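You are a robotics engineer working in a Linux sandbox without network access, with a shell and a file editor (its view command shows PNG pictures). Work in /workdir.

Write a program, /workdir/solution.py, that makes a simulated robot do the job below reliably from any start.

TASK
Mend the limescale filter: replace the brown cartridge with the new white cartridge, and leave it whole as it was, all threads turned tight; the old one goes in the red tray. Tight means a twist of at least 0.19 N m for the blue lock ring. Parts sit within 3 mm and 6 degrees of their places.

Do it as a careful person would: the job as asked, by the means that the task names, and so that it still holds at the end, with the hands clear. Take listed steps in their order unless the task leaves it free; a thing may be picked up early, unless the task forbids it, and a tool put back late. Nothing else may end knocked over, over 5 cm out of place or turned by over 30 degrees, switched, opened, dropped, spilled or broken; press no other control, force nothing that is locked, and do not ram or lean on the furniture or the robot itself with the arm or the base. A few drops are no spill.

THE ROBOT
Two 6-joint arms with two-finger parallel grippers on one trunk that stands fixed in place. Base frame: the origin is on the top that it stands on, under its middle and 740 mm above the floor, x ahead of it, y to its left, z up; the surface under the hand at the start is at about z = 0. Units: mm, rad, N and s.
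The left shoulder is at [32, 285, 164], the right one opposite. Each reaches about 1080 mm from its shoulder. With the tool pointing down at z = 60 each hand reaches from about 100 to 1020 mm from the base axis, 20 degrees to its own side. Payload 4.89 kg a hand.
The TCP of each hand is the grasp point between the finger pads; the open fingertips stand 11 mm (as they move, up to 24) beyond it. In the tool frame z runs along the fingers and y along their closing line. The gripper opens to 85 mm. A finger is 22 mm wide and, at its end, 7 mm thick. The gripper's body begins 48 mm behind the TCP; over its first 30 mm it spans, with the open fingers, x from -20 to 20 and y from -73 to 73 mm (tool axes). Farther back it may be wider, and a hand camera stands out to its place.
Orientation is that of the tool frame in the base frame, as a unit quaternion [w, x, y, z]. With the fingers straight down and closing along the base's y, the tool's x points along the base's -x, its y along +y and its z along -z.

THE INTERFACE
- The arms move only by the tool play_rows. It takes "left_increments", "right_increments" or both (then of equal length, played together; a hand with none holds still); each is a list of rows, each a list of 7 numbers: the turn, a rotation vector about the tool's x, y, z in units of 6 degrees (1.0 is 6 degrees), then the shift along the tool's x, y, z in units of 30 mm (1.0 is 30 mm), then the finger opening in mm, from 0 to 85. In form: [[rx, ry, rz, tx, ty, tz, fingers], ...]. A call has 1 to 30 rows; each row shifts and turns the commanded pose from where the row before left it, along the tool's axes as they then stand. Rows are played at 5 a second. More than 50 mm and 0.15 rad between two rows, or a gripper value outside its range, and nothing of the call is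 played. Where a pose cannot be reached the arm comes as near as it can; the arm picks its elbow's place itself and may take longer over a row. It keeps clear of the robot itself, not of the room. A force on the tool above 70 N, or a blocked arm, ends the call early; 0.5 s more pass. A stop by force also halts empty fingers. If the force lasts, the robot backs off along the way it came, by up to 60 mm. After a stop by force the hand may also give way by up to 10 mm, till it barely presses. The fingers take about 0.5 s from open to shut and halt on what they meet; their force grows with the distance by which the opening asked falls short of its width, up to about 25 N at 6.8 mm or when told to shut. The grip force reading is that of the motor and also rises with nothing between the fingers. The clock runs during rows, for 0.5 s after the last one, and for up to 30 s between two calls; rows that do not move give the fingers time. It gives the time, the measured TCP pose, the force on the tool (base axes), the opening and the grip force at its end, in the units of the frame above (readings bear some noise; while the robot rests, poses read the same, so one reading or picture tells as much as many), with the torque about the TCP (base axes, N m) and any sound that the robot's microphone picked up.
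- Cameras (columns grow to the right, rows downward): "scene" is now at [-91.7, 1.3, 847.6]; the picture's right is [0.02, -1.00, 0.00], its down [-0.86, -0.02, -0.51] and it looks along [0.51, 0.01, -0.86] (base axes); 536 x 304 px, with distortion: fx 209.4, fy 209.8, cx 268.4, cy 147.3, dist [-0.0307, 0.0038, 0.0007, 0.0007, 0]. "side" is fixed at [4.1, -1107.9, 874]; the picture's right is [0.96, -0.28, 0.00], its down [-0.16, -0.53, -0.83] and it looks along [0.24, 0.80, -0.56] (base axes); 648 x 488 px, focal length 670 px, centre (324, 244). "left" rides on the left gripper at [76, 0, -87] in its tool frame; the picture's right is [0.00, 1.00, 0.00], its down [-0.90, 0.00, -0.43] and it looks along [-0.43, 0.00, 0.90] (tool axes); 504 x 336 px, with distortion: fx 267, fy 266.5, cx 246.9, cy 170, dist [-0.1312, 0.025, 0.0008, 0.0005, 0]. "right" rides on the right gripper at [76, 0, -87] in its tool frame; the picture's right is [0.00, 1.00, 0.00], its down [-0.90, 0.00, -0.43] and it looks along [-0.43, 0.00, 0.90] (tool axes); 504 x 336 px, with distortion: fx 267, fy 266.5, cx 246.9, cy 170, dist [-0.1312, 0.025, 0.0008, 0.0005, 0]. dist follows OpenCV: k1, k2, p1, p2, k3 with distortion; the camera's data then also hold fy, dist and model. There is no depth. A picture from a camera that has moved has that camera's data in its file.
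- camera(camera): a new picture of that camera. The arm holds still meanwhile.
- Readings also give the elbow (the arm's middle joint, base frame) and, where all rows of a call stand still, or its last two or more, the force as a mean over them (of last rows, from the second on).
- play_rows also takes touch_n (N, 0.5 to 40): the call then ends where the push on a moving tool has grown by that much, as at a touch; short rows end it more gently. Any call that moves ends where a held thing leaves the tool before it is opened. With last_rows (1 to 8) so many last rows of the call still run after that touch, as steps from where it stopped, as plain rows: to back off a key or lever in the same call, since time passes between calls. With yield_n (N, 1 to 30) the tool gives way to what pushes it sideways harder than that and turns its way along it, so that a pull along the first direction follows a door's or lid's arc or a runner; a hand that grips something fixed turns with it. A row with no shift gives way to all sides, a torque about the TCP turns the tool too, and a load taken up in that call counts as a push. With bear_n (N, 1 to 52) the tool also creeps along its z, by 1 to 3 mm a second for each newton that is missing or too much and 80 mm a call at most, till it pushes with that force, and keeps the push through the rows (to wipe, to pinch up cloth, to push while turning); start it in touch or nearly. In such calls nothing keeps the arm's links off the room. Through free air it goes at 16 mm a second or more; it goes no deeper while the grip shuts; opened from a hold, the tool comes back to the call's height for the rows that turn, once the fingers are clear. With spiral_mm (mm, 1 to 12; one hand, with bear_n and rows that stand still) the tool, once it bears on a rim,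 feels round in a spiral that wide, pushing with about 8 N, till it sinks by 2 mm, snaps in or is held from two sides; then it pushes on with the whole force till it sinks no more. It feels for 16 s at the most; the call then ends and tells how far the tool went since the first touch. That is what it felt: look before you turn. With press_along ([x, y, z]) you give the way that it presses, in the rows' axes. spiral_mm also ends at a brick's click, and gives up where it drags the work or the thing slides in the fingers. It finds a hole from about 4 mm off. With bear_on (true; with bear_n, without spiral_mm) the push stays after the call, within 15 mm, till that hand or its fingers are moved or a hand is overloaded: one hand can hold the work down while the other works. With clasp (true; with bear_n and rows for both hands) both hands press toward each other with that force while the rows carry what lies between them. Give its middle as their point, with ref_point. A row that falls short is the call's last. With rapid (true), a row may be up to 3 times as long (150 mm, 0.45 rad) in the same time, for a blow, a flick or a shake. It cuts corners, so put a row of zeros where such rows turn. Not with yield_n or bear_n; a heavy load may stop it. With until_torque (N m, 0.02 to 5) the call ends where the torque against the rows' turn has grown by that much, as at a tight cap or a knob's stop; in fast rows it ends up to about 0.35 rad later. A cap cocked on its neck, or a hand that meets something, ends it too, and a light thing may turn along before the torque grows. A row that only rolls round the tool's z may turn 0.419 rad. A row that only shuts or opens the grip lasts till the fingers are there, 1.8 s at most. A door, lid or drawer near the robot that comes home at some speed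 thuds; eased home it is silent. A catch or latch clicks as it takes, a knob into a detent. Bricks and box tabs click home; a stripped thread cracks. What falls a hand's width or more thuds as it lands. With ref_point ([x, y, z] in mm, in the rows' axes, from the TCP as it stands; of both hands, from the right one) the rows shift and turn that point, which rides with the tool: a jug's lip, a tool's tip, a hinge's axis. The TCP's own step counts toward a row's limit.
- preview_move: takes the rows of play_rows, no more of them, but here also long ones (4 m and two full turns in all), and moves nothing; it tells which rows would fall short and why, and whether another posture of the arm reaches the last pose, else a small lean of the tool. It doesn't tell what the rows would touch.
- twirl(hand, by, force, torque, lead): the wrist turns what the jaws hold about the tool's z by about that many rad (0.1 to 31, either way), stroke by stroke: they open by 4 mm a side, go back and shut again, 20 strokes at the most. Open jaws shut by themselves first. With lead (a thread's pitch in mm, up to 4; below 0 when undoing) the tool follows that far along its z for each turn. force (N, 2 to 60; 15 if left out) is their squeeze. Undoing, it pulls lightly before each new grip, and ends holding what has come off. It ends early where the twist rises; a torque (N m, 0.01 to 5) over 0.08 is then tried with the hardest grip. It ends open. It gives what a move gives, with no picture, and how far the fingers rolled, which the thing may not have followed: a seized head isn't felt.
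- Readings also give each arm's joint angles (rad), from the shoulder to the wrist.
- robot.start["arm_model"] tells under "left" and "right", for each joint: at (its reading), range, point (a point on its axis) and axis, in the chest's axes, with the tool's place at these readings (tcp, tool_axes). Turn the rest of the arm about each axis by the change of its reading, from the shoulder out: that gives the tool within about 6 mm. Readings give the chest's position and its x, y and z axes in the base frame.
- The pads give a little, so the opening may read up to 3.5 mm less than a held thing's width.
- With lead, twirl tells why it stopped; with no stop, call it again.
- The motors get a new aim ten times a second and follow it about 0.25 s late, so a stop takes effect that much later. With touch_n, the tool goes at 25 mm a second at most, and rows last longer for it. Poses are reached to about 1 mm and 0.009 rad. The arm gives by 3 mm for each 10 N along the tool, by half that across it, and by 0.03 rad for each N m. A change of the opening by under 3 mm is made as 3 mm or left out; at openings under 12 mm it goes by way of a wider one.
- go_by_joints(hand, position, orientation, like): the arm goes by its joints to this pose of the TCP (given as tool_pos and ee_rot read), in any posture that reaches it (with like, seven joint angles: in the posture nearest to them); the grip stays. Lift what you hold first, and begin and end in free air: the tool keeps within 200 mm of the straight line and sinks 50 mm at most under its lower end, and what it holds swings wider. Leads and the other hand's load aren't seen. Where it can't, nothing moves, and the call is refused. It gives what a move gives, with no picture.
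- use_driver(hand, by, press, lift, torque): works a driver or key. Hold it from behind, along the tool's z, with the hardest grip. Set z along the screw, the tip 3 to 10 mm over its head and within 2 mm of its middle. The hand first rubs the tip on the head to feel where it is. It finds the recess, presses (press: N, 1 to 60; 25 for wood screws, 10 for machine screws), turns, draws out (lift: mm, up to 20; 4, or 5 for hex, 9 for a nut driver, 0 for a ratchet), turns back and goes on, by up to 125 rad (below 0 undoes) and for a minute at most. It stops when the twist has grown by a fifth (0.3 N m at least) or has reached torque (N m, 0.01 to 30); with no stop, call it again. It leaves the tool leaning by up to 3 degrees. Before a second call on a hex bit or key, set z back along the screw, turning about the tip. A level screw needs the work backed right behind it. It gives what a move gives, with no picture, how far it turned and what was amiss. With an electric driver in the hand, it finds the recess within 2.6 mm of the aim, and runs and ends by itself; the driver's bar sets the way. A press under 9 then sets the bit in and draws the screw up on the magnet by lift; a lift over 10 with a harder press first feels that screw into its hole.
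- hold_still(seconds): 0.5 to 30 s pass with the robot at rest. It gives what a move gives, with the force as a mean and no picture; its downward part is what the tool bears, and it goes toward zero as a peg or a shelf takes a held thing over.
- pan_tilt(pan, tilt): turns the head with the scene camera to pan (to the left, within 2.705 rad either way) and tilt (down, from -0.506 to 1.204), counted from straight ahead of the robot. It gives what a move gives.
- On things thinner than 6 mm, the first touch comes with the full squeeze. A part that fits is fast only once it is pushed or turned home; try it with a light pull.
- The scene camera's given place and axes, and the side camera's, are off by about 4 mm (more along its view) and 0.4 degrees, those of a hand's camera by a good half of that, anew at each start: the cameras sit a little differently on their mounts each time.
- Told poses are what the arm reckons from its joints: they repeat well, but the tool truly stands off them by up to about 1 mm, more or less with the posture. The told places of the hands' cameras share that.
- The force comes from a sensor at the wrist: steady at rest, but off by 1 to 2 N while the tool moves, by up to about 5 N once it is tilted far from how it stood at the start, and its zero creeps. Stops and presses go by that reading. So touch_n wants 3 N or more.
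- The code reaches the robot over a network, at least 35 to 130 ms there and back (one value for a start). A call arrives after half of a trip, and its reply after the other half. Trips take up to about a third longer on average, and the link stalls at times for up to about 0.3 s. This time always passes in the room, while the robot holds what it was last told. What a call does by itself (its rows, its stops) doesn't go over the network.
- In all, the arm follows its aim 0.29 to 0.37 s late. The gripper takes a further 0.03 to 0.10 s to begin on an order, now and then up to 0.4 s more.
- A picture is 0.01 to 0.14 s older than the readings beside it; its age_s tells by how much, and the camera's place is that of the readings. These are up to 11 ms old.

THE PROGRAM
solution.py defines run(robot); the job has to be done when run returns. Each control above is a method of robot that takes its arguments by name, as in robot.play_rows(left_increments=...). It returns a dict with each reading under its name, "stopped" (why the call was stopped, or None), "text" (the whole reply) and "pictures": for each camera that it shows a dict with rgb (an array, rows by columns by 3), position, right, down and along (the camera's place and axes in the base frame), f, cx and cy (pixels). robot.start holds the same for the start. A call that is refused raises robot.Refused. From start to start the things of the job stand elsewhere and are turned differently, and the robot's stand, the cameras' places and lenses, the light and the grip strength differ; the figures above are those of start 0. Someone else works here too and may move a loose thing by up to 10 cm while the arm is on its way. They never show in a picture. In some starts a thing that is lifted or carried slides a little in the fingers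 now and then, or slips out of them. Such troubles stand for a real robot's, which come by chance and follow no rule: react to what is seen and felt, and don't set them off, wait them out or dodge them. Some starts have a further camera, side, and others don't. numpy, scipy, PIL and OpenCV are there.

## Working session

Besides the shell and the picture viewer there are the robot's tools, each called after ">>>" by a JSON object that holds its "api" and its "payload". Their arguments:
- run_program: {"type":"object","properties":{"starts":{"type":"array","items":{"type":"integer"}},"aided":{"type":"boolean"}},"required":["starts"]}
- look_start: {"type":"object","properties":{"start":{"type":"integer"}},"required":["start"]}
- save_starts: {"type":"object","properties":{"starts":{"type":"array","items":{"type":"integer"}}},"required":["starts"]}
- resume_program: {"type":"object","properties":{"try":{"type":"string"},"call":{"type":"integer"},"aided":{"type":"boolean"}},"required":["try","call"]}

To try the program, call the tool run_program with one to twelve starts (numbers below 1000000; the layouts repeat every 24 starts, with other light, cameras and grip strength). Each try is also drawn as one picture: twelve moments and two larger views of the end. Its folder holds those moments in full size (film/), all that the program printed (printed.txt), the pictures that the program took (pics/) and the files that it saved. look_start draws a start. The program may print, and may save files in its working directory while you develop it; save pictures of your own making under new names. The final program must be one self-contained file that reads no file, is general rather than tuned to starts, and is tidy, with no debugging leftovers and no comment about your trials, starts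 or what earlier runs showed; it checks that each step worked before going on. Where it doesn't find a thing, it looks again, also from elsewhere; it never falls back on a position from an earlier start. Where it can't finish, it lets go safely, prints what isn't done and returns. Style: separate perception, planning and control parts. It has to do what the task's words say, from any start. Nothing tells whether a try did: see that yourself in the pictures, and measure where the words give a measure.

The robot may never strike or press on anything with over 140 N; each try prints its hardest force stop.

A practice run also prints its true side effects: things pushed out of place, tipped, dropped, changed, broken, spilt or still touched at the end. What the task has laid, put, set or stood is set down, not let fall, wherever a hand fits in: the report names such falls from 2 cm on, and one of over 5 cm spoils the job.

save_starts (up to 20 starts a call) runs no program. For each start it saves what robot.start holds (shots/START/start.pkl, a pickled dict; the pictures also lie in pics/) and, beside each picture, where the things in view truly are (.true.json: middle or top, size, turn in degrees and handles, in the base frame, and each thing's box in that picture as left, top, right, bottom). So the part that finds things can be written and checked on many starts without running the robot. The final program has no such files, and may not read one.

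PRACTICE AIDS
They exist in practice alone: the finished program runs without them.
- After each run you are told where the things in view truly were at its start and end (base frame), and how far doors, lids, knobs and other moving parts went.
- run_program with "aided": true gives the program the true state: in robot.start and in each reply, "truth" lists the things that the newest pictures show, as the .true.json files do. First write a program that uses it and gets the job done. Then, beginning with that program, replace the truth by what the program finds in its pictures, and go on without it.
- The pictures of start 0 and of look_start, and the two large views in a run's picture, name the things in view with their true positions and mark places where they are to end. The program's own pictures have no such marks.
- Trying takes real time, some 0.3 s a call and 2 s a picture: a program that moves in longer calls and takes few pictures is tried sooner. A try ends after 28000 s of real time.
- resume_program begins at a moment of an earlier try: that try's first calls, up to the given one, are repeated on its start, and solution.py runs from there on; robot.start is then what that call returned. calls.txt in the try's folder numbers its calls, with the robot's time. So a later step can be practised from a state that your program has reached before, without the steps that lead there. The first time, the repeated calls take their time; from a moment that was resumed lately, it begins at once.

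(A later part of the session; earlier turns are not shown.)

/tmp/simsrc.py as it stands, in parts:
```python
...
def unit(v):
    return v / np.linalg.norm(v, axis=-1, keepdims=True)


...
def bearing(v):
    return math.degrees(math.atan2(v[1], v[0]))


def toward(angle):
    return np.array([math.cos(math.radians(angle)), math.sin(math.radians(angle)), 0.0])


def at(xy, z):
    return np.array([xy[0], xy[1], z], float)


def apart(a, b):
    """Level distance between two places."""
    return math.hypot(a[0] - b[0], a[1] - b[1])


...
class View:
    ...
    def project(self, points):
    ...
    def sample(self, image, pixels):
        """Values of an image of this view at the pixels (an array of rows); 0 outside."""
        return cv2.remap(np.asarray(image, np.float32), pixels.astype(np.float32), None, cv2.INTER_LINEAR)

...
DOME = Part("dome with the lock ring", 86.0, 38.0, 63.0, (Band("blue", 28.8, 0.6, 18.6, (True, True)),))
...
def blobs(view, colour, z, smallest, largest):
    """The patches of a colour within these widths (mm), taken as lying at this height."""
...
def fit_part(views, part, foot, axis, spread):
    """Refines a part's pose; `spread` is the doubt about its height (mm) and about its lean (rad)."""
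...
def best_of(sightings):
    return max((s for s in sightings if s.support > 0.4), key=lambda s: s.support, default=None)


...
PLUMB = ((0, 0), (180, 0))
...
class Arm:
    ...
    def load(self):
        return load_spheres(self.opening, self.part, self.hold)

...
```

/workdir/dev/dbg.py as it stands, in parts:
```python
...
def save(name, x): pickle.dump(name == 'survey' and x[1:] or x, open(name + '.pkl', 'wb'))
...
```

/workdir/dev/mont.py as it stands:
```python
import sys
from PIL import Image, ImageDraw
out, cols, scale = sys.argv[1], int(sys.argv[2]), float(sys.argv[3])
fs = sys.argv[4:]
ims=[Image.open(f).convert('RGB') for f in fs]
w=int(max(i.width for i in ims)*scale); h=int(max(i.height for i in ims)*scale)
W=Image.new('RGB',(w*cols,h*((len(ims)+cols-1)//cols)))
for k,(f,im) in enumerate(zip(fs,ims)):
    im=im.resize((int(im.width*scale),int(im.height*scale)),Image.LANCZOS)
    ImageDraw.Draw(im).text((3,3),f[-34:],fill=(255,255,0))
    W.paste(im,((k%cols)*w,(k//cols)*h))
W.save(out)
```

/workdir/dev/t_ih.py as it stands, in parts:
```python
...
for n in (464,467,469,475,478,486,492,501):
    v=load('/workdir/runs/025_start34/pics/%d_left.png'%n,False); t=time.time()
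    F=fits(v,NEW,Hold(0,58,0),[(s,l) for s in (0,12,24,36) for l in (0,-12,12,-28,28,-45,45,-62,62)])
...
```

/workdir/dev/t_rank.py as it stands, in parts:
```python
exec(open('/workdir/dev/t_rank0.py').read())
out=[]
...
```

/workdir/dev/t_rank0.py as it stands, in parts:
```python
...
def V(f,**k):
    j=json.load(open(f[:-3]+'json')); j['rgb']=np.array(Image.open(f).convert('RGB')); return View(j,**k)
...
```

>>> {"api": "run_program", "payload": {"starts": [9612,9613,9614,9615,9616,9617,9618,9619,9620,9621,9622,9623]}}

```text
start 9612: the program ran to its end; ended at 678 s after 478 calls; force stops 0; side effects: none; picture: runs/035_start9612/film.png
truly, at the start (base frame, mm): limescale filter head middle [235.0, 96.0, 29.0], turned -152.0 degrees; white cartridge middle [309.0, 263.0, 46.0], turned -70.0 degrees; clear filter dome middle [235.0, 96.0, 85.0], turned -152.0 degrees; blue lock ring middle [235.0, 96.0, 52.0], turned -152.0 degrees; brown cartridge middle [235.0, 96.0, 80.0], turned -152.0 degrees; scale scrap top [278.0, -247.0, 4.0], turned -66.0 degrees; limescale filter leaflet middle [589.0, -259.0, 133.0], turned -85.0 degrees; blue pyjama top middle [549.0, 468.0, 23.0], its own corners (two of the hem, then the upper outer ends) [[460.0, 448.0, 2.0], [530.0, 389.0, 15.0], [604.0, 380.0, 11.0], [514.0, 569.0, 1.0]], the middle of its top edge [656.0, 434.0, 14.0], 24% lying open; red tray middle [278.0, -247.0, 15.0], turned -66.0 degrees; cartridge stand middle [262.0, 268.0, 10.0], turned -84.0 degrees
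truly, at the end (base frame, mm): limescale filter head middle [236.0, 95.0, 29.0], turned -152.0 degrees; white cartridge middle [236.0, 94.0, 80.0], turned -69.0 degrees; clear filter dome middle [236.0, 94.0, 85.0], turned -149.0 degrees; blue lock ring middle [236.0, 95.0, 52.0], turned -39.0 degrees; brown cartridge middle [277.0, -247.0, 42.0], turned -152.0 degrees; scale scrap top [278.0, -247.0, 4.0], turned -66.0 degrees; muddy handkerchief middle [-253.0, -732.0, 21.0], its own corners [[-133.0, -652.0, 21.0], [-326.0, -612.0, 21.0], [-367.0, -807.0, 21.0], [-174.0, -847.0, 21.0]], 100% lying open
The lock ring is home, tightened with 0.33 N m.
Done.

start 9613: the program ran to its end; ended at 726 s after 491 calls; force stops 0; side effects: none; picture: runs/035_start9613/film.png
truly, at the start (base frame, mm): limescale filter head middle [219.0, 83.0, 29.0], turned -115.0 degrees; white cartridge middle [234.0, 242.0, 46.0], turned 162.0 degrees; clear filter dome middle [219.0, 83.0, 85.0], turned -115.0 degrees; blue lock ring middle [219.0, 83.0, 52.0], turned -115.0 degrees; brown cartridge middle [219.0, 83.0, 80.0], turned -115.0 degrees; scale scrap top [220.0, -144.0, 4.0], turned -92.0 degrees; limescale filter leaflet middle [506.0, -298.0, 133.0], turned -101.0 degrees; blue pyjama top middle [499.0, 468.0, 23.0], its own corners (two of the hem, then the upper outer ends) [[410.0, 448.0, 2.0], [480.0, 389.0, 15.0], [554.0, 380.0, 11.0], [464.0, 569.0, 1.0]], the middle of its top edge [606.0, 434.0, 14.0], 24% lying open; red tray middle [220.0, -144.0, 15.0], turned -92.0 degrees
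truly, at the end (base frame, mm): limescale filter head middle [220.0, 83.0, 29.0], turned -116.0 degrees; white cartridge middle [220.0, 83.0, 80.0], turned 160.0 degrees; clear filter dome middle [221.0, 82.0, 85.0], turned -118.0 degrees; blue lock ring middle [220.0, 83.0, 52.0], turned -61.0 degrees; brown cartridge middle [219.0, -145.0, 42.0], turned -115.0 degrees; scale scrap top [220.0, -144.0, 4.0], turned -92.0 degrees; muddy handkerchief middle [-303.0, -732.0, 21.0], its own corners [[-183.0, -652.0, 21.0], [-376.0, -612.0, 21.0], [-417.0, -807.0, 21.0], [-224.0, -847.0, 21.0]], 100% lying open
The lock ring is home, tightened with 1.04 N m.
Done.

start 9614: the program ran to its end; ended at 996 s after 660 calls; force stops 0; side effects: none; picture: runs/035_start9614/film.png
truly, at the start (base frame, mm): limescale filter head middle [77.0, -125.0, 29.0], turned 133.0 degrees; white cartridge middle [310.0, -118.0, 14.0], turned 40.0 degrees; clear filter dome middle [77.0, -125.0, 85.0], turned 133.0 degrees; blue lock ring middle [77.0, -125.0, 52.0], turned 133.0 degrees; brown cartridge middle [77.0, -125.0, 80.0], turned 133.0 degrees; scale scrap top [-4.0, 194.0, 4.0], turned 130.0 degrees; yellow soap middle [474.0, 57.0, 11.0], turned 144.0 degrees; cartridge stand middle [397.0, -164.0, 10.0], turned 129.0 degrees; blue pyjama top middle [296.0, -506.0, 23.0], its own corners (two of the hem, then the upper outer ends) [[345.0, -430.0, 2.0], [254.0, -438.0, 15.0], [195.0, -484.0, 11.0], [393.0, -553.0, 1.0]], the middle of its top edge [197.0, -559.0, 14.0], 24% lying open
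truly, at the end (base frame, mm): limescale filter head middle [78.0, -125.0, 29.0], turned 134.0 degrees; white cartridge middle [78.0, -124.0, 80.0], turned -158.0 degrees; clear filter dome middle [78.0, -125.0, 85.0], turned 134.0 degrees; blue lock ring middle [78.0, -125.0, 52.0], turned -165.0 degrees; brown cartridge middle [-4.0, 194.0, 42.0], turned 135.0 degrees; scale scrap top [-4.0, 194.0, 4.0], turned 130.0 degrees; damp guest towel middle [-265.0, 685.0, 35.0], its own corners [[-307.0, 599.0, 23.0], [-198.0, 631.0, 23.0], [-218.0, 862.0, 23.0], [-408.0, 692.0, 24.0]], 49% lying open
Note: the white cartridge slipped out of the fingers; fetching it.
The lock ring is home, tightened with 0.59 N m.
Done.

start 9615: the program ran to its end; ended at 789 s after 502 calls; force stops 0; side effects: none; picture: runs/035_start9615/film.png
truly, at the start (base frame, mm): limescale filter head middle [306.0, -38.0, 29.0], turned -82.0 degrees; white cartridge middle [228.0, 228.0, 14.0], turned 68.0 degrees; clear filter dome middle [306.0, -38.0, 85.0], turned -82.0 degrees; blue lock ring middle [306.0, -38.0, 52.0], turned -82.0 degrees; brown cartridge middle [306.0, -38.0, 80.0], turned -82.0 degrees; scale scrap top [292.0, -271.0, 4.0], turned -107.0 degrees; limescale filter leaflet middle [627.0, -422.0, 133.0], turned -87.0 degrees; blue pyjama top middle [599.0, 368.0, 23.0], its own corners (two of the hem, then the upper outer ends) [[510.0, 348.0, 2.0], [580.0, 289.0, 15.0], [654.0, 280.0, 11.0], [564.0, 469.0, 1.0]], the middle of its top edge [706.0, 334.0, 14.0], 24% lying open; cartridge stand middle [311.0, 171.0, 10.0], turned -105.0 degrees; red tray middle [292.0, -271.0, 15.0], turned -107.0 degrees
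truly, at the end (base frame, mm): limescale filter head middle [307.0, -36.0, 29.0], turned -81.0 degrees; white cartridge middle [307.0, -35.0, 80.0], turned 140.0 degrees; clear filter dome middle [308.0, -35.0, 85.0], turned -80.0 degrees; blue lock ring middle [307.0, -36.0, 52.0], turned -18.0 degrees; brown cartridge middle [292.0, -271.0, 42.0], turned -81.0 degrees; scale scrap top [292.0, -271.0, 4.0], turned -107.0 degrees; muddy handkerchief middle [-203.0, -832.0, 21.0], its own corners [[-83.0, -752.0, 21.0], [-276.0, -712.0, 21.0], [-317.0, -907.0, 21.0], [-124.0, -947.0, 21.0]], 100% lying open
The lock ring is home, tightened with 0.34 N m.
Done.

start 9616: the program ran to its end; ended at 885 s after 612 calls; force stops 0; side effects: none; picture: runs/035_start9616/film.png
truly, at the start (base frame, mm): limescale filter head middle [175.0, 74.0, 29.0], turned -28.0 degrees; white cartridge middle [152.0, 219.0, 46.0], turned -38.0 degrees; clear filter dome middle [175.0, 74.0, 85.0], turned -28.0 degrees; blue lock ring middle [175.0, 74.0, 52.0], turned -28.0 degrees; brown cartridge middle [175.0, 74.0, 80.0], turned -28.0 degrees; scale scrap top [85.0, -231.0, 4.0], turned -79.0 degrees; blue pyjama top middle [399.0, 418.0, 23.0], its own corners (two of the hem, then the upper outer ends) [[310.0, 398.0, 2.0], [380.0, 339.0, 15.0], [454.0, 330.0, 11.0], [364.0, 519.0, 1.0]], the middle of its top edge [506.0, 384.0, 14.0], 24% lying open; limescale filter leaflet middle [419.0, -329.0, 133.0], turned -87.0 degrees
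truly, at the end (base frame, mm): limescale filter head middle [174.0, 75.0, 29.0], turned -28.0 degrees; white cartridge middle [174.0, 75.0, 80.0], turned -35.0 degrees; clear filter dome middle [173.0, 75.0, 85.0], turned -29.0 degrees; blue lock ring middle [174.0, 75.0, 52.0], turned 30.0 degrees; brown cartridge middle [85.0, -231.0, 42.0], turned -27.0 degrees; scale scrap top [85.0, -231.0, 4.0], turned -79.0 degrees; muddy handkerchief middle [-403.0, -782.0, 21.0], its own corners [[-283.0, -702.0, 21.0], [-476.0, -662.0, 21.0], [-517.0, -857.0, 21.0], [-324.0, -897.0, 21.0]], 100% lying open; damp guest towel middle [-48.0, -822.0, 35.0], its own corners [[43.0, -791.0, 23.0], [-56.0, -736.0, 23.0], [-206.0, -914.0, 23.0], [49.0, -928.0, 24.0]], 49% lying open
Note: the dome with the lock ring slipped out of the fingers; fetching it.
The lock ring is home, tightened with 0.48 N m.
Done.

start 9617: the program ran to its end; ended at 739 s after 476 calls; force stops 0; side effects: none; picture: runs/035_start9617/film.png
truly, at the start (base frame, mm): limescale filter head middle [210.0, -87.0, 29.0], turned -66.0 degrees; white cartridge middle [254.0, 242.0, 46.0], turned -1.0 degrees; clear filter dome middle [210.0, -87.0, 85.0], turned -66.0 degrees; blue lock ring middle [210.0, -87.0, 52.0], turned -66.0 degrees; brown cartridge middle [210.0, -87.0, 80.0], turned -66.0 degrees; scale scrap top [243.0, -288.0, 4.0], turned -68.0 degrees; limescale filter leaflet middle [521.0, -353.0, 133.0], turned -98.0 degrees; wet flannel middle [347.0, -780.0, 35.0], its own corners [[474.0, -762.0, 23.0], [386.0, -757.0, 23.0], [201.0, -811.0, 23.0], [393.0, -874.0, 24.0]], 49% lying open; red tray middle [243.0, -288.0, 15.0], turned -68.0 degrees
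truly, at the end (base frame, mm): limescale filter head middle [211.0, -85.0, 29.0], turned -66.0 degrees; white cartridge middle [211.0, -86.0, 80.0], turned -1.0 degrees; clear filter dome middle [211.0, -86.0, 85.0], turned -66.0 degrees; blue lock ring middle [211.0, -85.0, 52.0], turned -21.0 degrees; brown cartridge middle [242.0, -289.0, 42.0], turned -66.0 degrees; scale scrap top [243.0, -288.0, 4.0], turned -68.0 degrees; muddy handkerchief middle [-302.0, -782.0, 21.0], its own corners [[-183.0, -702.0, 21.0], [-376.0, -662.0, 21.0], [-417.0, -857.0, 21.0], [-224.0, -897.0, 21.0]], 100% lying open
The lock ring is home, tightened with 0.39 N m.
Done.

start 9618: the program ran to its end; ended at 694 s after 501 calls; force stops 0; side effects: none; picture: runs/035_start9618/film.png
truly, at the start (base frame, mm): limescale filter head middle [225.0, 40.0, 29.0], turned -36.0 degrees; white cartridge middle [201.0, 232.0, 46.0], turned 60.0 degrees; clear filter dome middle [225.0, 40.0, 85.0], turned -36.0 degrees; blue lock ring middle [225.0, 40.0, 52.0], turned -36.0 degrees; brown cartridge middle [225.0, 40.0, 80.0], turned -36.0 degrees; scale scrap top [227.0, -246.0, 4.0], turned -81.0 degrees; blue pyjama top middle [449.0, 368.0, 23.0], its own corners (two of the hem, then the upper outer ends) [[360.0, 348.0, 2.0], [430.0, 289.0, 15.0], [504.0, 280.0, 11.0], [414.0, 469.0, 1.0]], the middle of its top edge [556.0, 334.0, 14.0], 24% lying open; limescale filter leaflet middle [487.0, -397.0, 133.0], turned -86.0 degrees; cartridge stand middle [189.0, 194.0, 10.0], turned -86.0 degrees
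truly, at the end (base frame, mm): limescale filter head middle [227.0, 41.0, 29.0], turned -37.0 degrees; white cartridge middle [227.0, 41.0, 80.0], turned 59.0 degrees; clear filter dome middle [226.0, 40.0, 85.0], turned -37.0 degrees; blue lock ring middle [227.0, 41.0, 52.0], turned 21.0 degrees; brown cartridge middle [227.0, -246.0, 42.0], turned -36.0 degrees; scale scrap top [227.0, -246.0, 4.0], turned -81.0 degrees; muddy handkerchief middle [-353.0, -832.0, 21.0], its own corners [[-233.0, -752.0, 21.0], [-426.0, -712.0, 21.0], [-467.0, -907.0, 21.0], [-274.0, -947.0, 21.0]], 100% lying open
The lock ring is home, tightened with 0.38 N m.
Done.

start 9619: the program ran to its end; ended at 732 s after 513 calls; force stops 0; side effects: none; picture: runs/035_start9619/film.png
truly, at the start (base frame, mm): limescale filter head middle [297.0, -36.0, 29.0], turned -60.0 degrees; white cartridge middle [245.0, 271.0, 38.0], turned 59.0 degrees; clear filter dome middle [297.0, -36.0, 85.0], turned -60.0 degrees; blue lock ring middle [297.0, -36.0, 52.0], turned -60.0 degrees; brown cartridge middle [297.0, -36.0, 80.0], turned -60.0 degrees; scale scrap top [236.0, -306.0, 4.0], turned -109.0 degrees; limescale filter leaflet middle [479.0, -363.0, 133.0], turned -86.0 degrees; blue pyjama top middle [499.0, 418.0, 23.0], its own corners (two of the hem, then the upper outer ends) [[410.0, 398.0, 2.0], [480.0, 339.0, 15.0], [554.0, 330.0, 11.0], [464.0, 519.0, 1.0]], the middle of its top edge [606.0, 384.0, 14.0], 24% lying open
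truly, at the end (base frame, mm): limescale filter head middle [299.0, -35.0, 29.0], turned -60.0 degrees; white cartridge middle [299.0, -35.0, 80.0], turned 54.0 degrees; clear filter dome middle [299.0, -35.0, 85.0], turned -61.0 degrees; blue lock ring middle [299.0, -35.0, 52.0], turned -4.0 degrees; brown cartridge middle [235.0, -306.0, 42.0], turned -74.0 degrees; scale scrap top [236.0, -306.0, 4.0], turned -109.0 degrees; muddy handkerchief middle [-303.0, -782.0, 21.0], its own corners [[-183.0, -702.0, 21.0], [-376.0, -662.0, 21.0], [-417.0, -857.0, 21.0], [-224.0, -897.0, 21.0]], 100% lying open
The lock ring is home, tightened with 0.89 N m.
Done.

start 9620: the program ran to its end; ended at 954 s after 610 calls; force stops 0; side effects: none; picture: runs/035_start9620/film.png
truly, at the start (base frame, mm): limescale filter head middle [250.0, 23.0, 29.0], turned -106.0 degrees; white cartridge middle [112.0, 113.0, 14.0], turned 161.0 degrees; clear filter dome middle [250.0, 23.0, 85.0], turned -106.0 degrees; blue lock ring middle [250.0, 23.0, 52.0], turned -106.0 degrees; brown cartridge middle [250.0, 23.0, 80.0], turned -106.0 degrees; scale scrap top [229.0, -335.0, 4.0], turned -122.0 degrees; limescale filter leaflet middle [464.0, -360.0, 133.0], turned -96.0 degrees; blue pyjama top middle [449.0, 368.0, 23.0], its own corners (two of the hem, then the upper outer ends) [[360.0, 348.0, 2.0], [430.0, 289.0, 15.0], [504.0, 280.0, 11.0], [414.0, 469.0, 1.0]], the middle of its top edge [556.0, 334.0, 14.0], 24% lying open
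truly, at the end (base frame, mm): limescale filter head middle [253.0, 25.0, 29.0], turned -107.0 degrees; white cartridge middle [254.0, 25.0, 80.0], turned 177.0 degrees; clear filter dome middle [253.0, 24.0, 85.0], turned -106.0 degrees; blue lock ring middle [253.0, 25.0, 52.0], turned -48.0 degrees; brown cartridge middle [228.0, -335.0, 42.0], turned -106.0 degrees; scale scrap top [229.0, -335.0, 4.0], turned -122.0 degrees; muddy handkerchief middle [-353.0, -832.0, 21.0], its own corners [[-233.0, -752.0, 21.0], [-426.0, -712.0, 21.0], [-467.0, -907.0, 21.0], [-274.0, -947.0, 21.0]], 100% lying open
The lock ring is home, tightened with 0.68 N m.
Done.

start 9621: the program ran to its end; ended at 717 s after 504 calls; force stops 0; side effects: none; picture: runs/035_start9621/film.png
truly, at the start (base frame, mm): limescale filter head middle [169.0, 20.0, 29.0], turned -118.0 degrees; white cartridge middle [293.0, 182.0, 14.0], turned -93.0 degrees; clear filter dome middle [169.0, 20.0, 85.0], turned -118.0 degrees; blue lock ring middle [169.0, 20.0, 52.0], turned -118.0 degrees; brown cartridge middle [169.0, 20.0, 80.0], turned -118.0 degrees; scale scrap top [259.0, -285.0, 4.0], turned -107.0 degrees; limescale filter leaflet middle [504.0, -359.0, 133.0], turned -94.0 degrees; blue pyjama top middle [499.0, 368.0, 23.0], its own corners (two of the hem, then the upper outer ends) [[410.0, 348.0, 2.0], [480.0, 289.0, 15.0], [554.0, 280.0, 11.0], [464.0, 469.0, 1.0]], the middle of its top edge [606.0, 334.0, 14.0], 24% lying open; red tray middle [259.0, -285.0, 15.0], turned -107.0 degrees
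truly, at the end (base frame, mm): limescale filter head middle [169.0, 18.0, 29.0], turned -118.0 degrees; white cartridge middle [170.0, 18.0, 80.0], turned -65.0 degrees; clear filter dome middle [169.0, 17.0, 85.0], turned -119.0 degrees; blue lock ring middle [169.0, 18.0, 52.0], turned -74.0 degrees; brown cartridge middle [259.0, -286.0, 42.0], turned -118.0 degrees; scale scrap top [259.0, -285.0, 4.0], turned -107.0 degrees; muddy handkerchief middle [-303.0, -832.0, 21.0], its own corners [[-183.0, -752.0, 21.0], [-376.0, -712.0, 21.0], [-417.0, -907.0, 21.0], [-224.0, -947.0, 21.0]], 100% lying open
The lock ring is home, tightened with 0.47 N m.
Done.

start 9622: the program ran to its end; ended at 951 s after 691 calls; force stops 0; side effects: none; picture: runs/035_start9622/film.png
truly, at the start (base frame, mm): limescale filter head middle [212.0, 85.0, 29.0], turned -134.0 degrees; white cartridge middle [196.0, 276.0, 46.0], turned -175.0 degrees; clear filter dome middle [212.0, 85.0, 85.0], turned -134.0 degrees; blue lock ring middle [212.0, 85.0, 52.0], turned -134.0 degrees; brown cartridge middle [212.0, 85.0, 80.0], turned -134.0 degrees; scale scrap top [251.0, -166.0, 4.0], turned -94.0 degrees; blue pyjama top middle [499.0, 468.0, 23.0], its own corners (two of the hem, then the upper outer ends) [[410.0, 448.0, 2.0], [480.0, 389.0, 15.0], [554.0, 380.0, 11.0], [464.0, 569.0, 1.0]], the middle of its top edge [606.0, 434.0, 14.0], 24% lying open; limescale filter leaflet middle [527.0, -317.0, 133.0], turned -84.0 degrees; red tray middle [251.0, -166.0, 15.0], turned -94.0 degrees
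truly, at the end (base frame, mm): limescale filter head middle [212.0, 81.0, 29.0], turned -133.0 degrees; white cartridge middle [211.0, 82.0, 80.0], turned -173.0 degrees; clear filter dome middle [211.0, 81.0, 85.0], turned -134.0 degrees; blue lock ring middle [212.0, 81.0, 52.0], turned -72.0 degrees; brown cartridge middle [251.0, -166.0, 42.0], turned -135.0 degrees; scale scrap top [251.0, -166.0, 4.0], turned -94.0 degrees; muddy handkerchief middle [-303.0, -732.0, 21.0], its own corners [[-183.0, -652.0, 21.0], [-376.0, -612.0, 21.0], [-417.0, -807.0, 21.0], [-224.0, -847.0, 21.0]], 100% lying open
The lock ring is home, tightened with 0.52 N m.
Done.

start 9623: the program ran to its end; ended at 1232 s after 968 calls; force stops 0; side effects: none; picture: runs/035_start9623/film.png
truly, at the start (base frame, mm): limescale filter head middle [238.0, 82.0, 29.0], turned -135.0 degrees; white cartridge middle [225.0, 283.0, 46.0], turned 33.0 degrees; clear filter dome middle [238.0, 82.0, 85.0], turned -135.0 degrees; blue lock ring middle [238.0, 82.0, 52.0], turned -135.0 degrees; brown cartridge middle [238.0, 82.0, 80.0], turned -135.0 degrees; scale scrap top [234.0, -244.0, 4.0], turned -108.0 degrees; blue pyjama top middle [499.0, 418.0, 23.0], its own corners (two of the hem, then the upper outer ends) [[410.0, 398.0, 2.0], [480.0, 339.0, 15.0], [554.0, 330.0, 11.0], [464.0, 519.0, 1.0]], the middle of its top edge [606.0, 384.0, 14.0], 24% lying open; limescale filter leaflet middle [494.0, -339.0, 133.0], turned -96.0 degrees
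truly, at the end (base frame, mm): limescale filter head middle [239.0, 82.0, 29.0], turned -135.0 degrees; white cartridge middle [238.0, 82.0, 80.0], turned 33.0 degrees; clear filter dome middle [325.0, -30.0, 27.0], turned -90.0 degrees; blue lock ring middle [323.0, -30.0, 28.0], turned -89.0 degrees; brown cartridge middle [233.0, -244.0, 42.0], turned -135.0 degrees; scale scrap top [234.0, -244.0, 4.0], turned -108.0 degrees; muddy handkerchief middle [-303.0, -782.0, 21.0], its own corners [[-183.0, -702.0, 21.0], [-376.0, -662.0, 21.0], [-417.0, -857.0, 21.0], [-224.0, -897.0, 21.0]], 100% lying open
Note: the dome with the lock ring slipped out of the fingers; fetching it.
Stopped: the dome with the lock ring could not be picked up. Not done: put the dome back, tighten the lock ring, clear the hands.
```

```bash
cd /workdir; cd runs/035_start9623/pics; ls | grep png | sed 's/.png//; s/_left/L/; s/_right/R/; s/_scene/S/' | tail -n +34 | tr '\n' ' '
```

```text
147L 153L 158L 164L 167L 170L 174L 178L 287L 297L 302L 313L 321L 326L 331L 342L 347L 353L 359L 369L 374L 383L 393L 396L 399L 405L 408L 411L 417L 423L 426L 432L 435L 441L 444L 450L 454L 460L 463L 471L 476L 479L 485L 490L 493L 498L 501L 506L 511L 514L 518L 521L 526L 531L 536L 541L 544L 549L 552L 556L 559L 562L 565L 573S 579R 584R 589R 594R 599R 605R 610R 615R 620R 632L 635L 638L 643L 648L 653L 658L 663L 668L 675L 678L 683L 688L 696S 702R 707R 712R 717R 722R 727R 732R 737R 743R 754L 759L 764L 770L 775L 780L 785L 790L 795L 800L 805L 810L 815L 821L 826L 831L 834L 837L 842L 845L 848L 853L 858L 863L 866L 869L 872L 875L 881L 889S 895R 900R 905R 910R 913R 918R 923R 928R 933R 945L 950L 955L 960L 965L 970L 975L 980L 985L 990L 994L 999L 
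```

```bash
cd /workdir/runs/035_start9623/pics; python3 ../../../dev/mont.py /tmp/m.png 4 0.75 374_left.png 383_left.png 393_left.png 399_left.png 405_left.png 417_left.png 426_left.png 999_left.png
```

```text
(no output)
```

View /tmp/m.png

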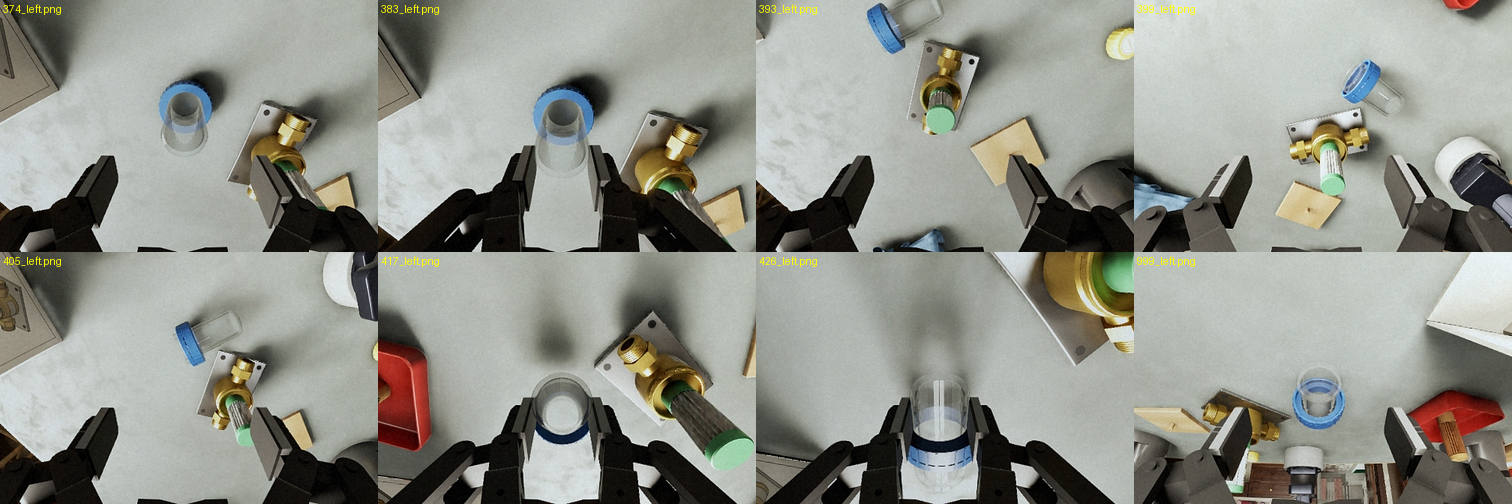

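```bash
cd /workdir/runs/035_start9623/pics; python3 ../../../dev/mont.py /tmp/m.png 4 0.75 411_left.png 423_left.png 432_left.png 435_left.png 441_left.png 444_left.png 450_left.png 454_left.png; python3 - <<'E'
import json,numpy as np,math
M=np.array([[0,1,0],[-.902,0,-.431],[-.431,0,.902]])
for n in (383,408,411,417,423,426,432,435,441,444,450,454,460,463,471):
    j=json.load(open('%d_left.json'%n)); A=(M.T@np.array([j['right'],j['down'],j['along']])).T
    print(n,(j['position']-A@(76,0,-87)).round(),'yaw %.0f tilt %.0f'%(math.degrees(math.atan2(A[1,1],A[0,1]))-90,math.degrees(math.atan2(A[2,0],-A[2,2]))),end='; ')
E
```

```text
383 [303. -30. 103.] yaw 60 tilt -0; 408 [238.  82. 201.] yaw 60 tilt 0; 411 [221. -21. 107.] yaw -4 tilt -0; 417 [220. -21. 107.] yaw -4 tilt 0; 423 [331. -10.  67.] yaw 0 tilt -1; 426 [330. -10.  53.] yaw 0 tilt -0; 432 [330.  -0.  67.] yaw 0 tilt -0; 435 [330.  -0.  52.] yaw 0 tilt -0; 441 [351.  17.  67.] yaw 0 tilt -0; 444 [351.  17.  53.] yaw 0 tilt -0; 450 [351. -31.  67.] yaw 0 tilt -0; 454 [351. -32.  53.] yaw 0 tilt -0; 460 [304. -31.  67.] yaw 0 tilt 0; 463 [304. -31.  53.] yaw 0 tilt 0; 471 [244. -31. 118.] yaw 1 tilt -30; 
```

View /tmp/m.png

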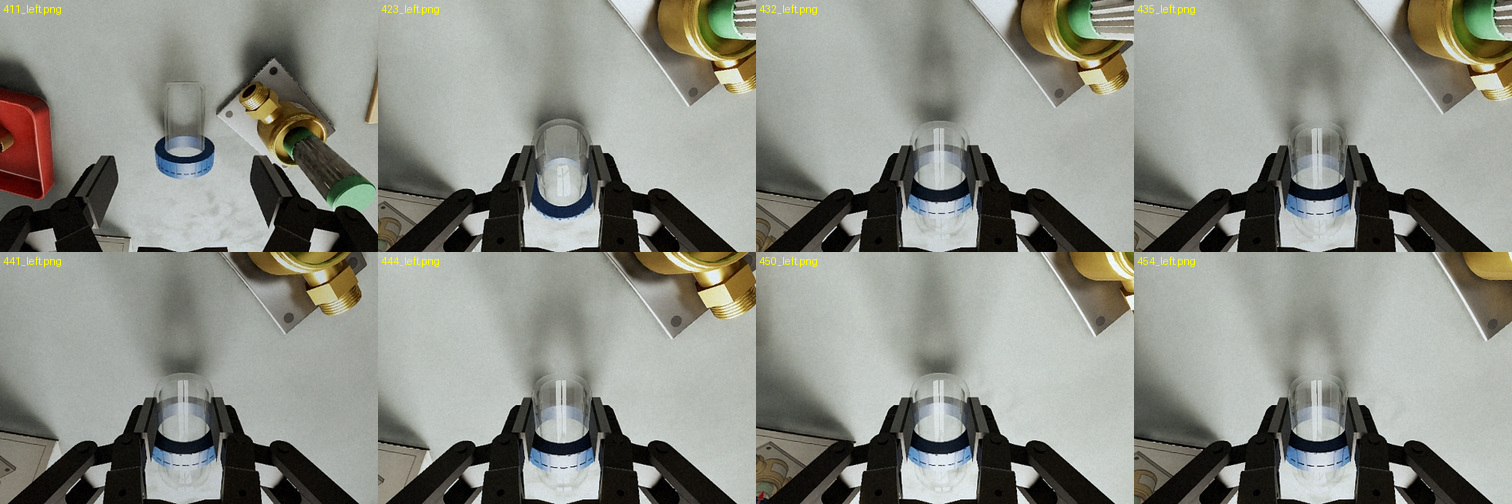

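```bash
cd /workdir
cd dev; cat > t_sl.py <<'E'
exec(open('/workdir/dev/t_rank0.py').read())
D='/workdir/runs/035_start9623/pics/'
ims=[]
for n in (393,396,399,405,408,411,471,476,479,485,490,493,501,511,536,675,678,800,815,999):
    v=V(D+'%d_left.png'%n); near=(254,-23) if n<415 else (323,-30); level=9.6
    ring=best_of(fit_part([v],DOME,at(b.place,28.8)-level*toward(y),toward(y),(1.,.04)) for b in blobs(v,'blue',34.8,48,80) if apart(b.place,near)<60 for y in range(0,180,20))
    im=np.zeros((71,201),np.float32)
    if ring is not None:
        m=ring.foot+level*ring.axis; a=toward(bearing(ring.axis*-np.sign(ring.axis[0])))
        sw=unit(np.cross(a,v.place-m)); P=m+np.arange(-100,101.)[None,:,None]*a+np.arange(-35,36.)[:,None,None]*sw
        im=v.sample(v.rgb.mean(2),v.project(P)); im=np.clip((im/np.median(im)-.55)*400,0,255)
    im=cv2.resize(im.astype(np.uint8),None,fx=1.5,fy=1.5); cv2.putText(im,'%d %s'%(n,ring and '%.0f'%bearing(a)),(2,12),0,.4,0); ims.append(im)
Image.fromarray(np.vstack([np.hstack(ims[i:i+4]) for i in range(0,20,4)])).save('/tmp/m.png')
E
python3 t_sl.py
```

```text
(no output)
```

View /tmp/m.png

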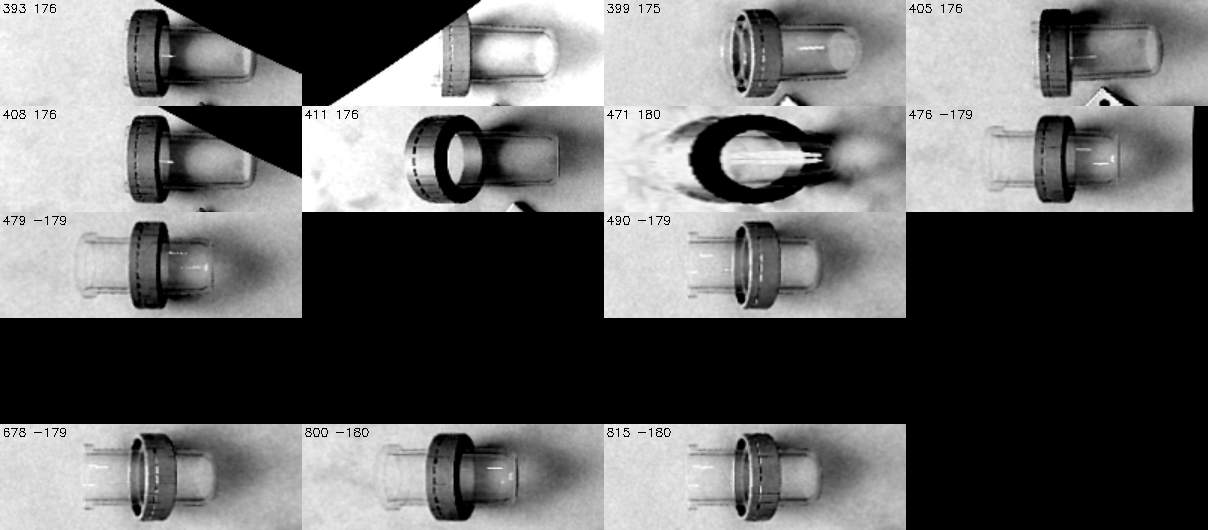

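```bash
cd /workdir; ls; ls dev; cmp solution.py dev/solution_v035.py && echo same; wc -l dev/p*.py
```

```text
__pycache__
dev
pics
runs
shots
solution.py
start0
an.sh
build.sh
c1.py
col.py
data.py
dbg.py
e1.py
e10.py
e2.py
e3.py
e4.py
e5.py
e6.py
e7.py
e8.py
e9.py
ed.py
grid.py
ih5.pkl
inhand.pkl
lg.sh
lib0.py
lint.py
mont.py
mounts.pkl
old_p5.txt
p0_base.py
p1a_cam.py
p1b_fit.py
p1c_plate.py
p1d_find.py
p2_plan.py
p3_ctrl.py
p4_cell.py
p5a_ring.py
p5b_parts.py
p5c_job.py
see.py
sim.py
sim_dbg.py
solution_v030.py
solution_v031.py
solution_v034.py
solution_v035.py
t_248.py
t_b.py
t_b2.py
t_c.py
t_cal.py
t_d.py
t_e.py
t_g.py
t_h.py
t_ho.py
t_ih.py
t_ih2.py
t_ih3.py
t_ih4.py
t_ih5.py
t_ih6.py
t_l.py
t_l2.py
t_ld.py
t_lf.py
t_lf2.py
t_m.py
t_p.py
t_r.py
t_r2.py
t_r3.py
t_r4.py
t_rank.py
t_rank0.py
t_s.py
t_sl.py
t_st.py
x1.py
x2.py
x3.py
x4.py
x5.py
same
   118 dev/p0_base.py
   164 dev/p1a_cam.py
   120 dev/p1b_fit.py
    78 dev/p1c_plate.py
   140 dev/p1d_find.py
   361 dev/p2_plan.py
   143 dev/p3_ctrl.py
   216 dev/p4_cell.py
   143 dev/p5a_ring.py
   380 dev/p5b_parts.py
   197 dev/p5c_job.py
  2060 total
```

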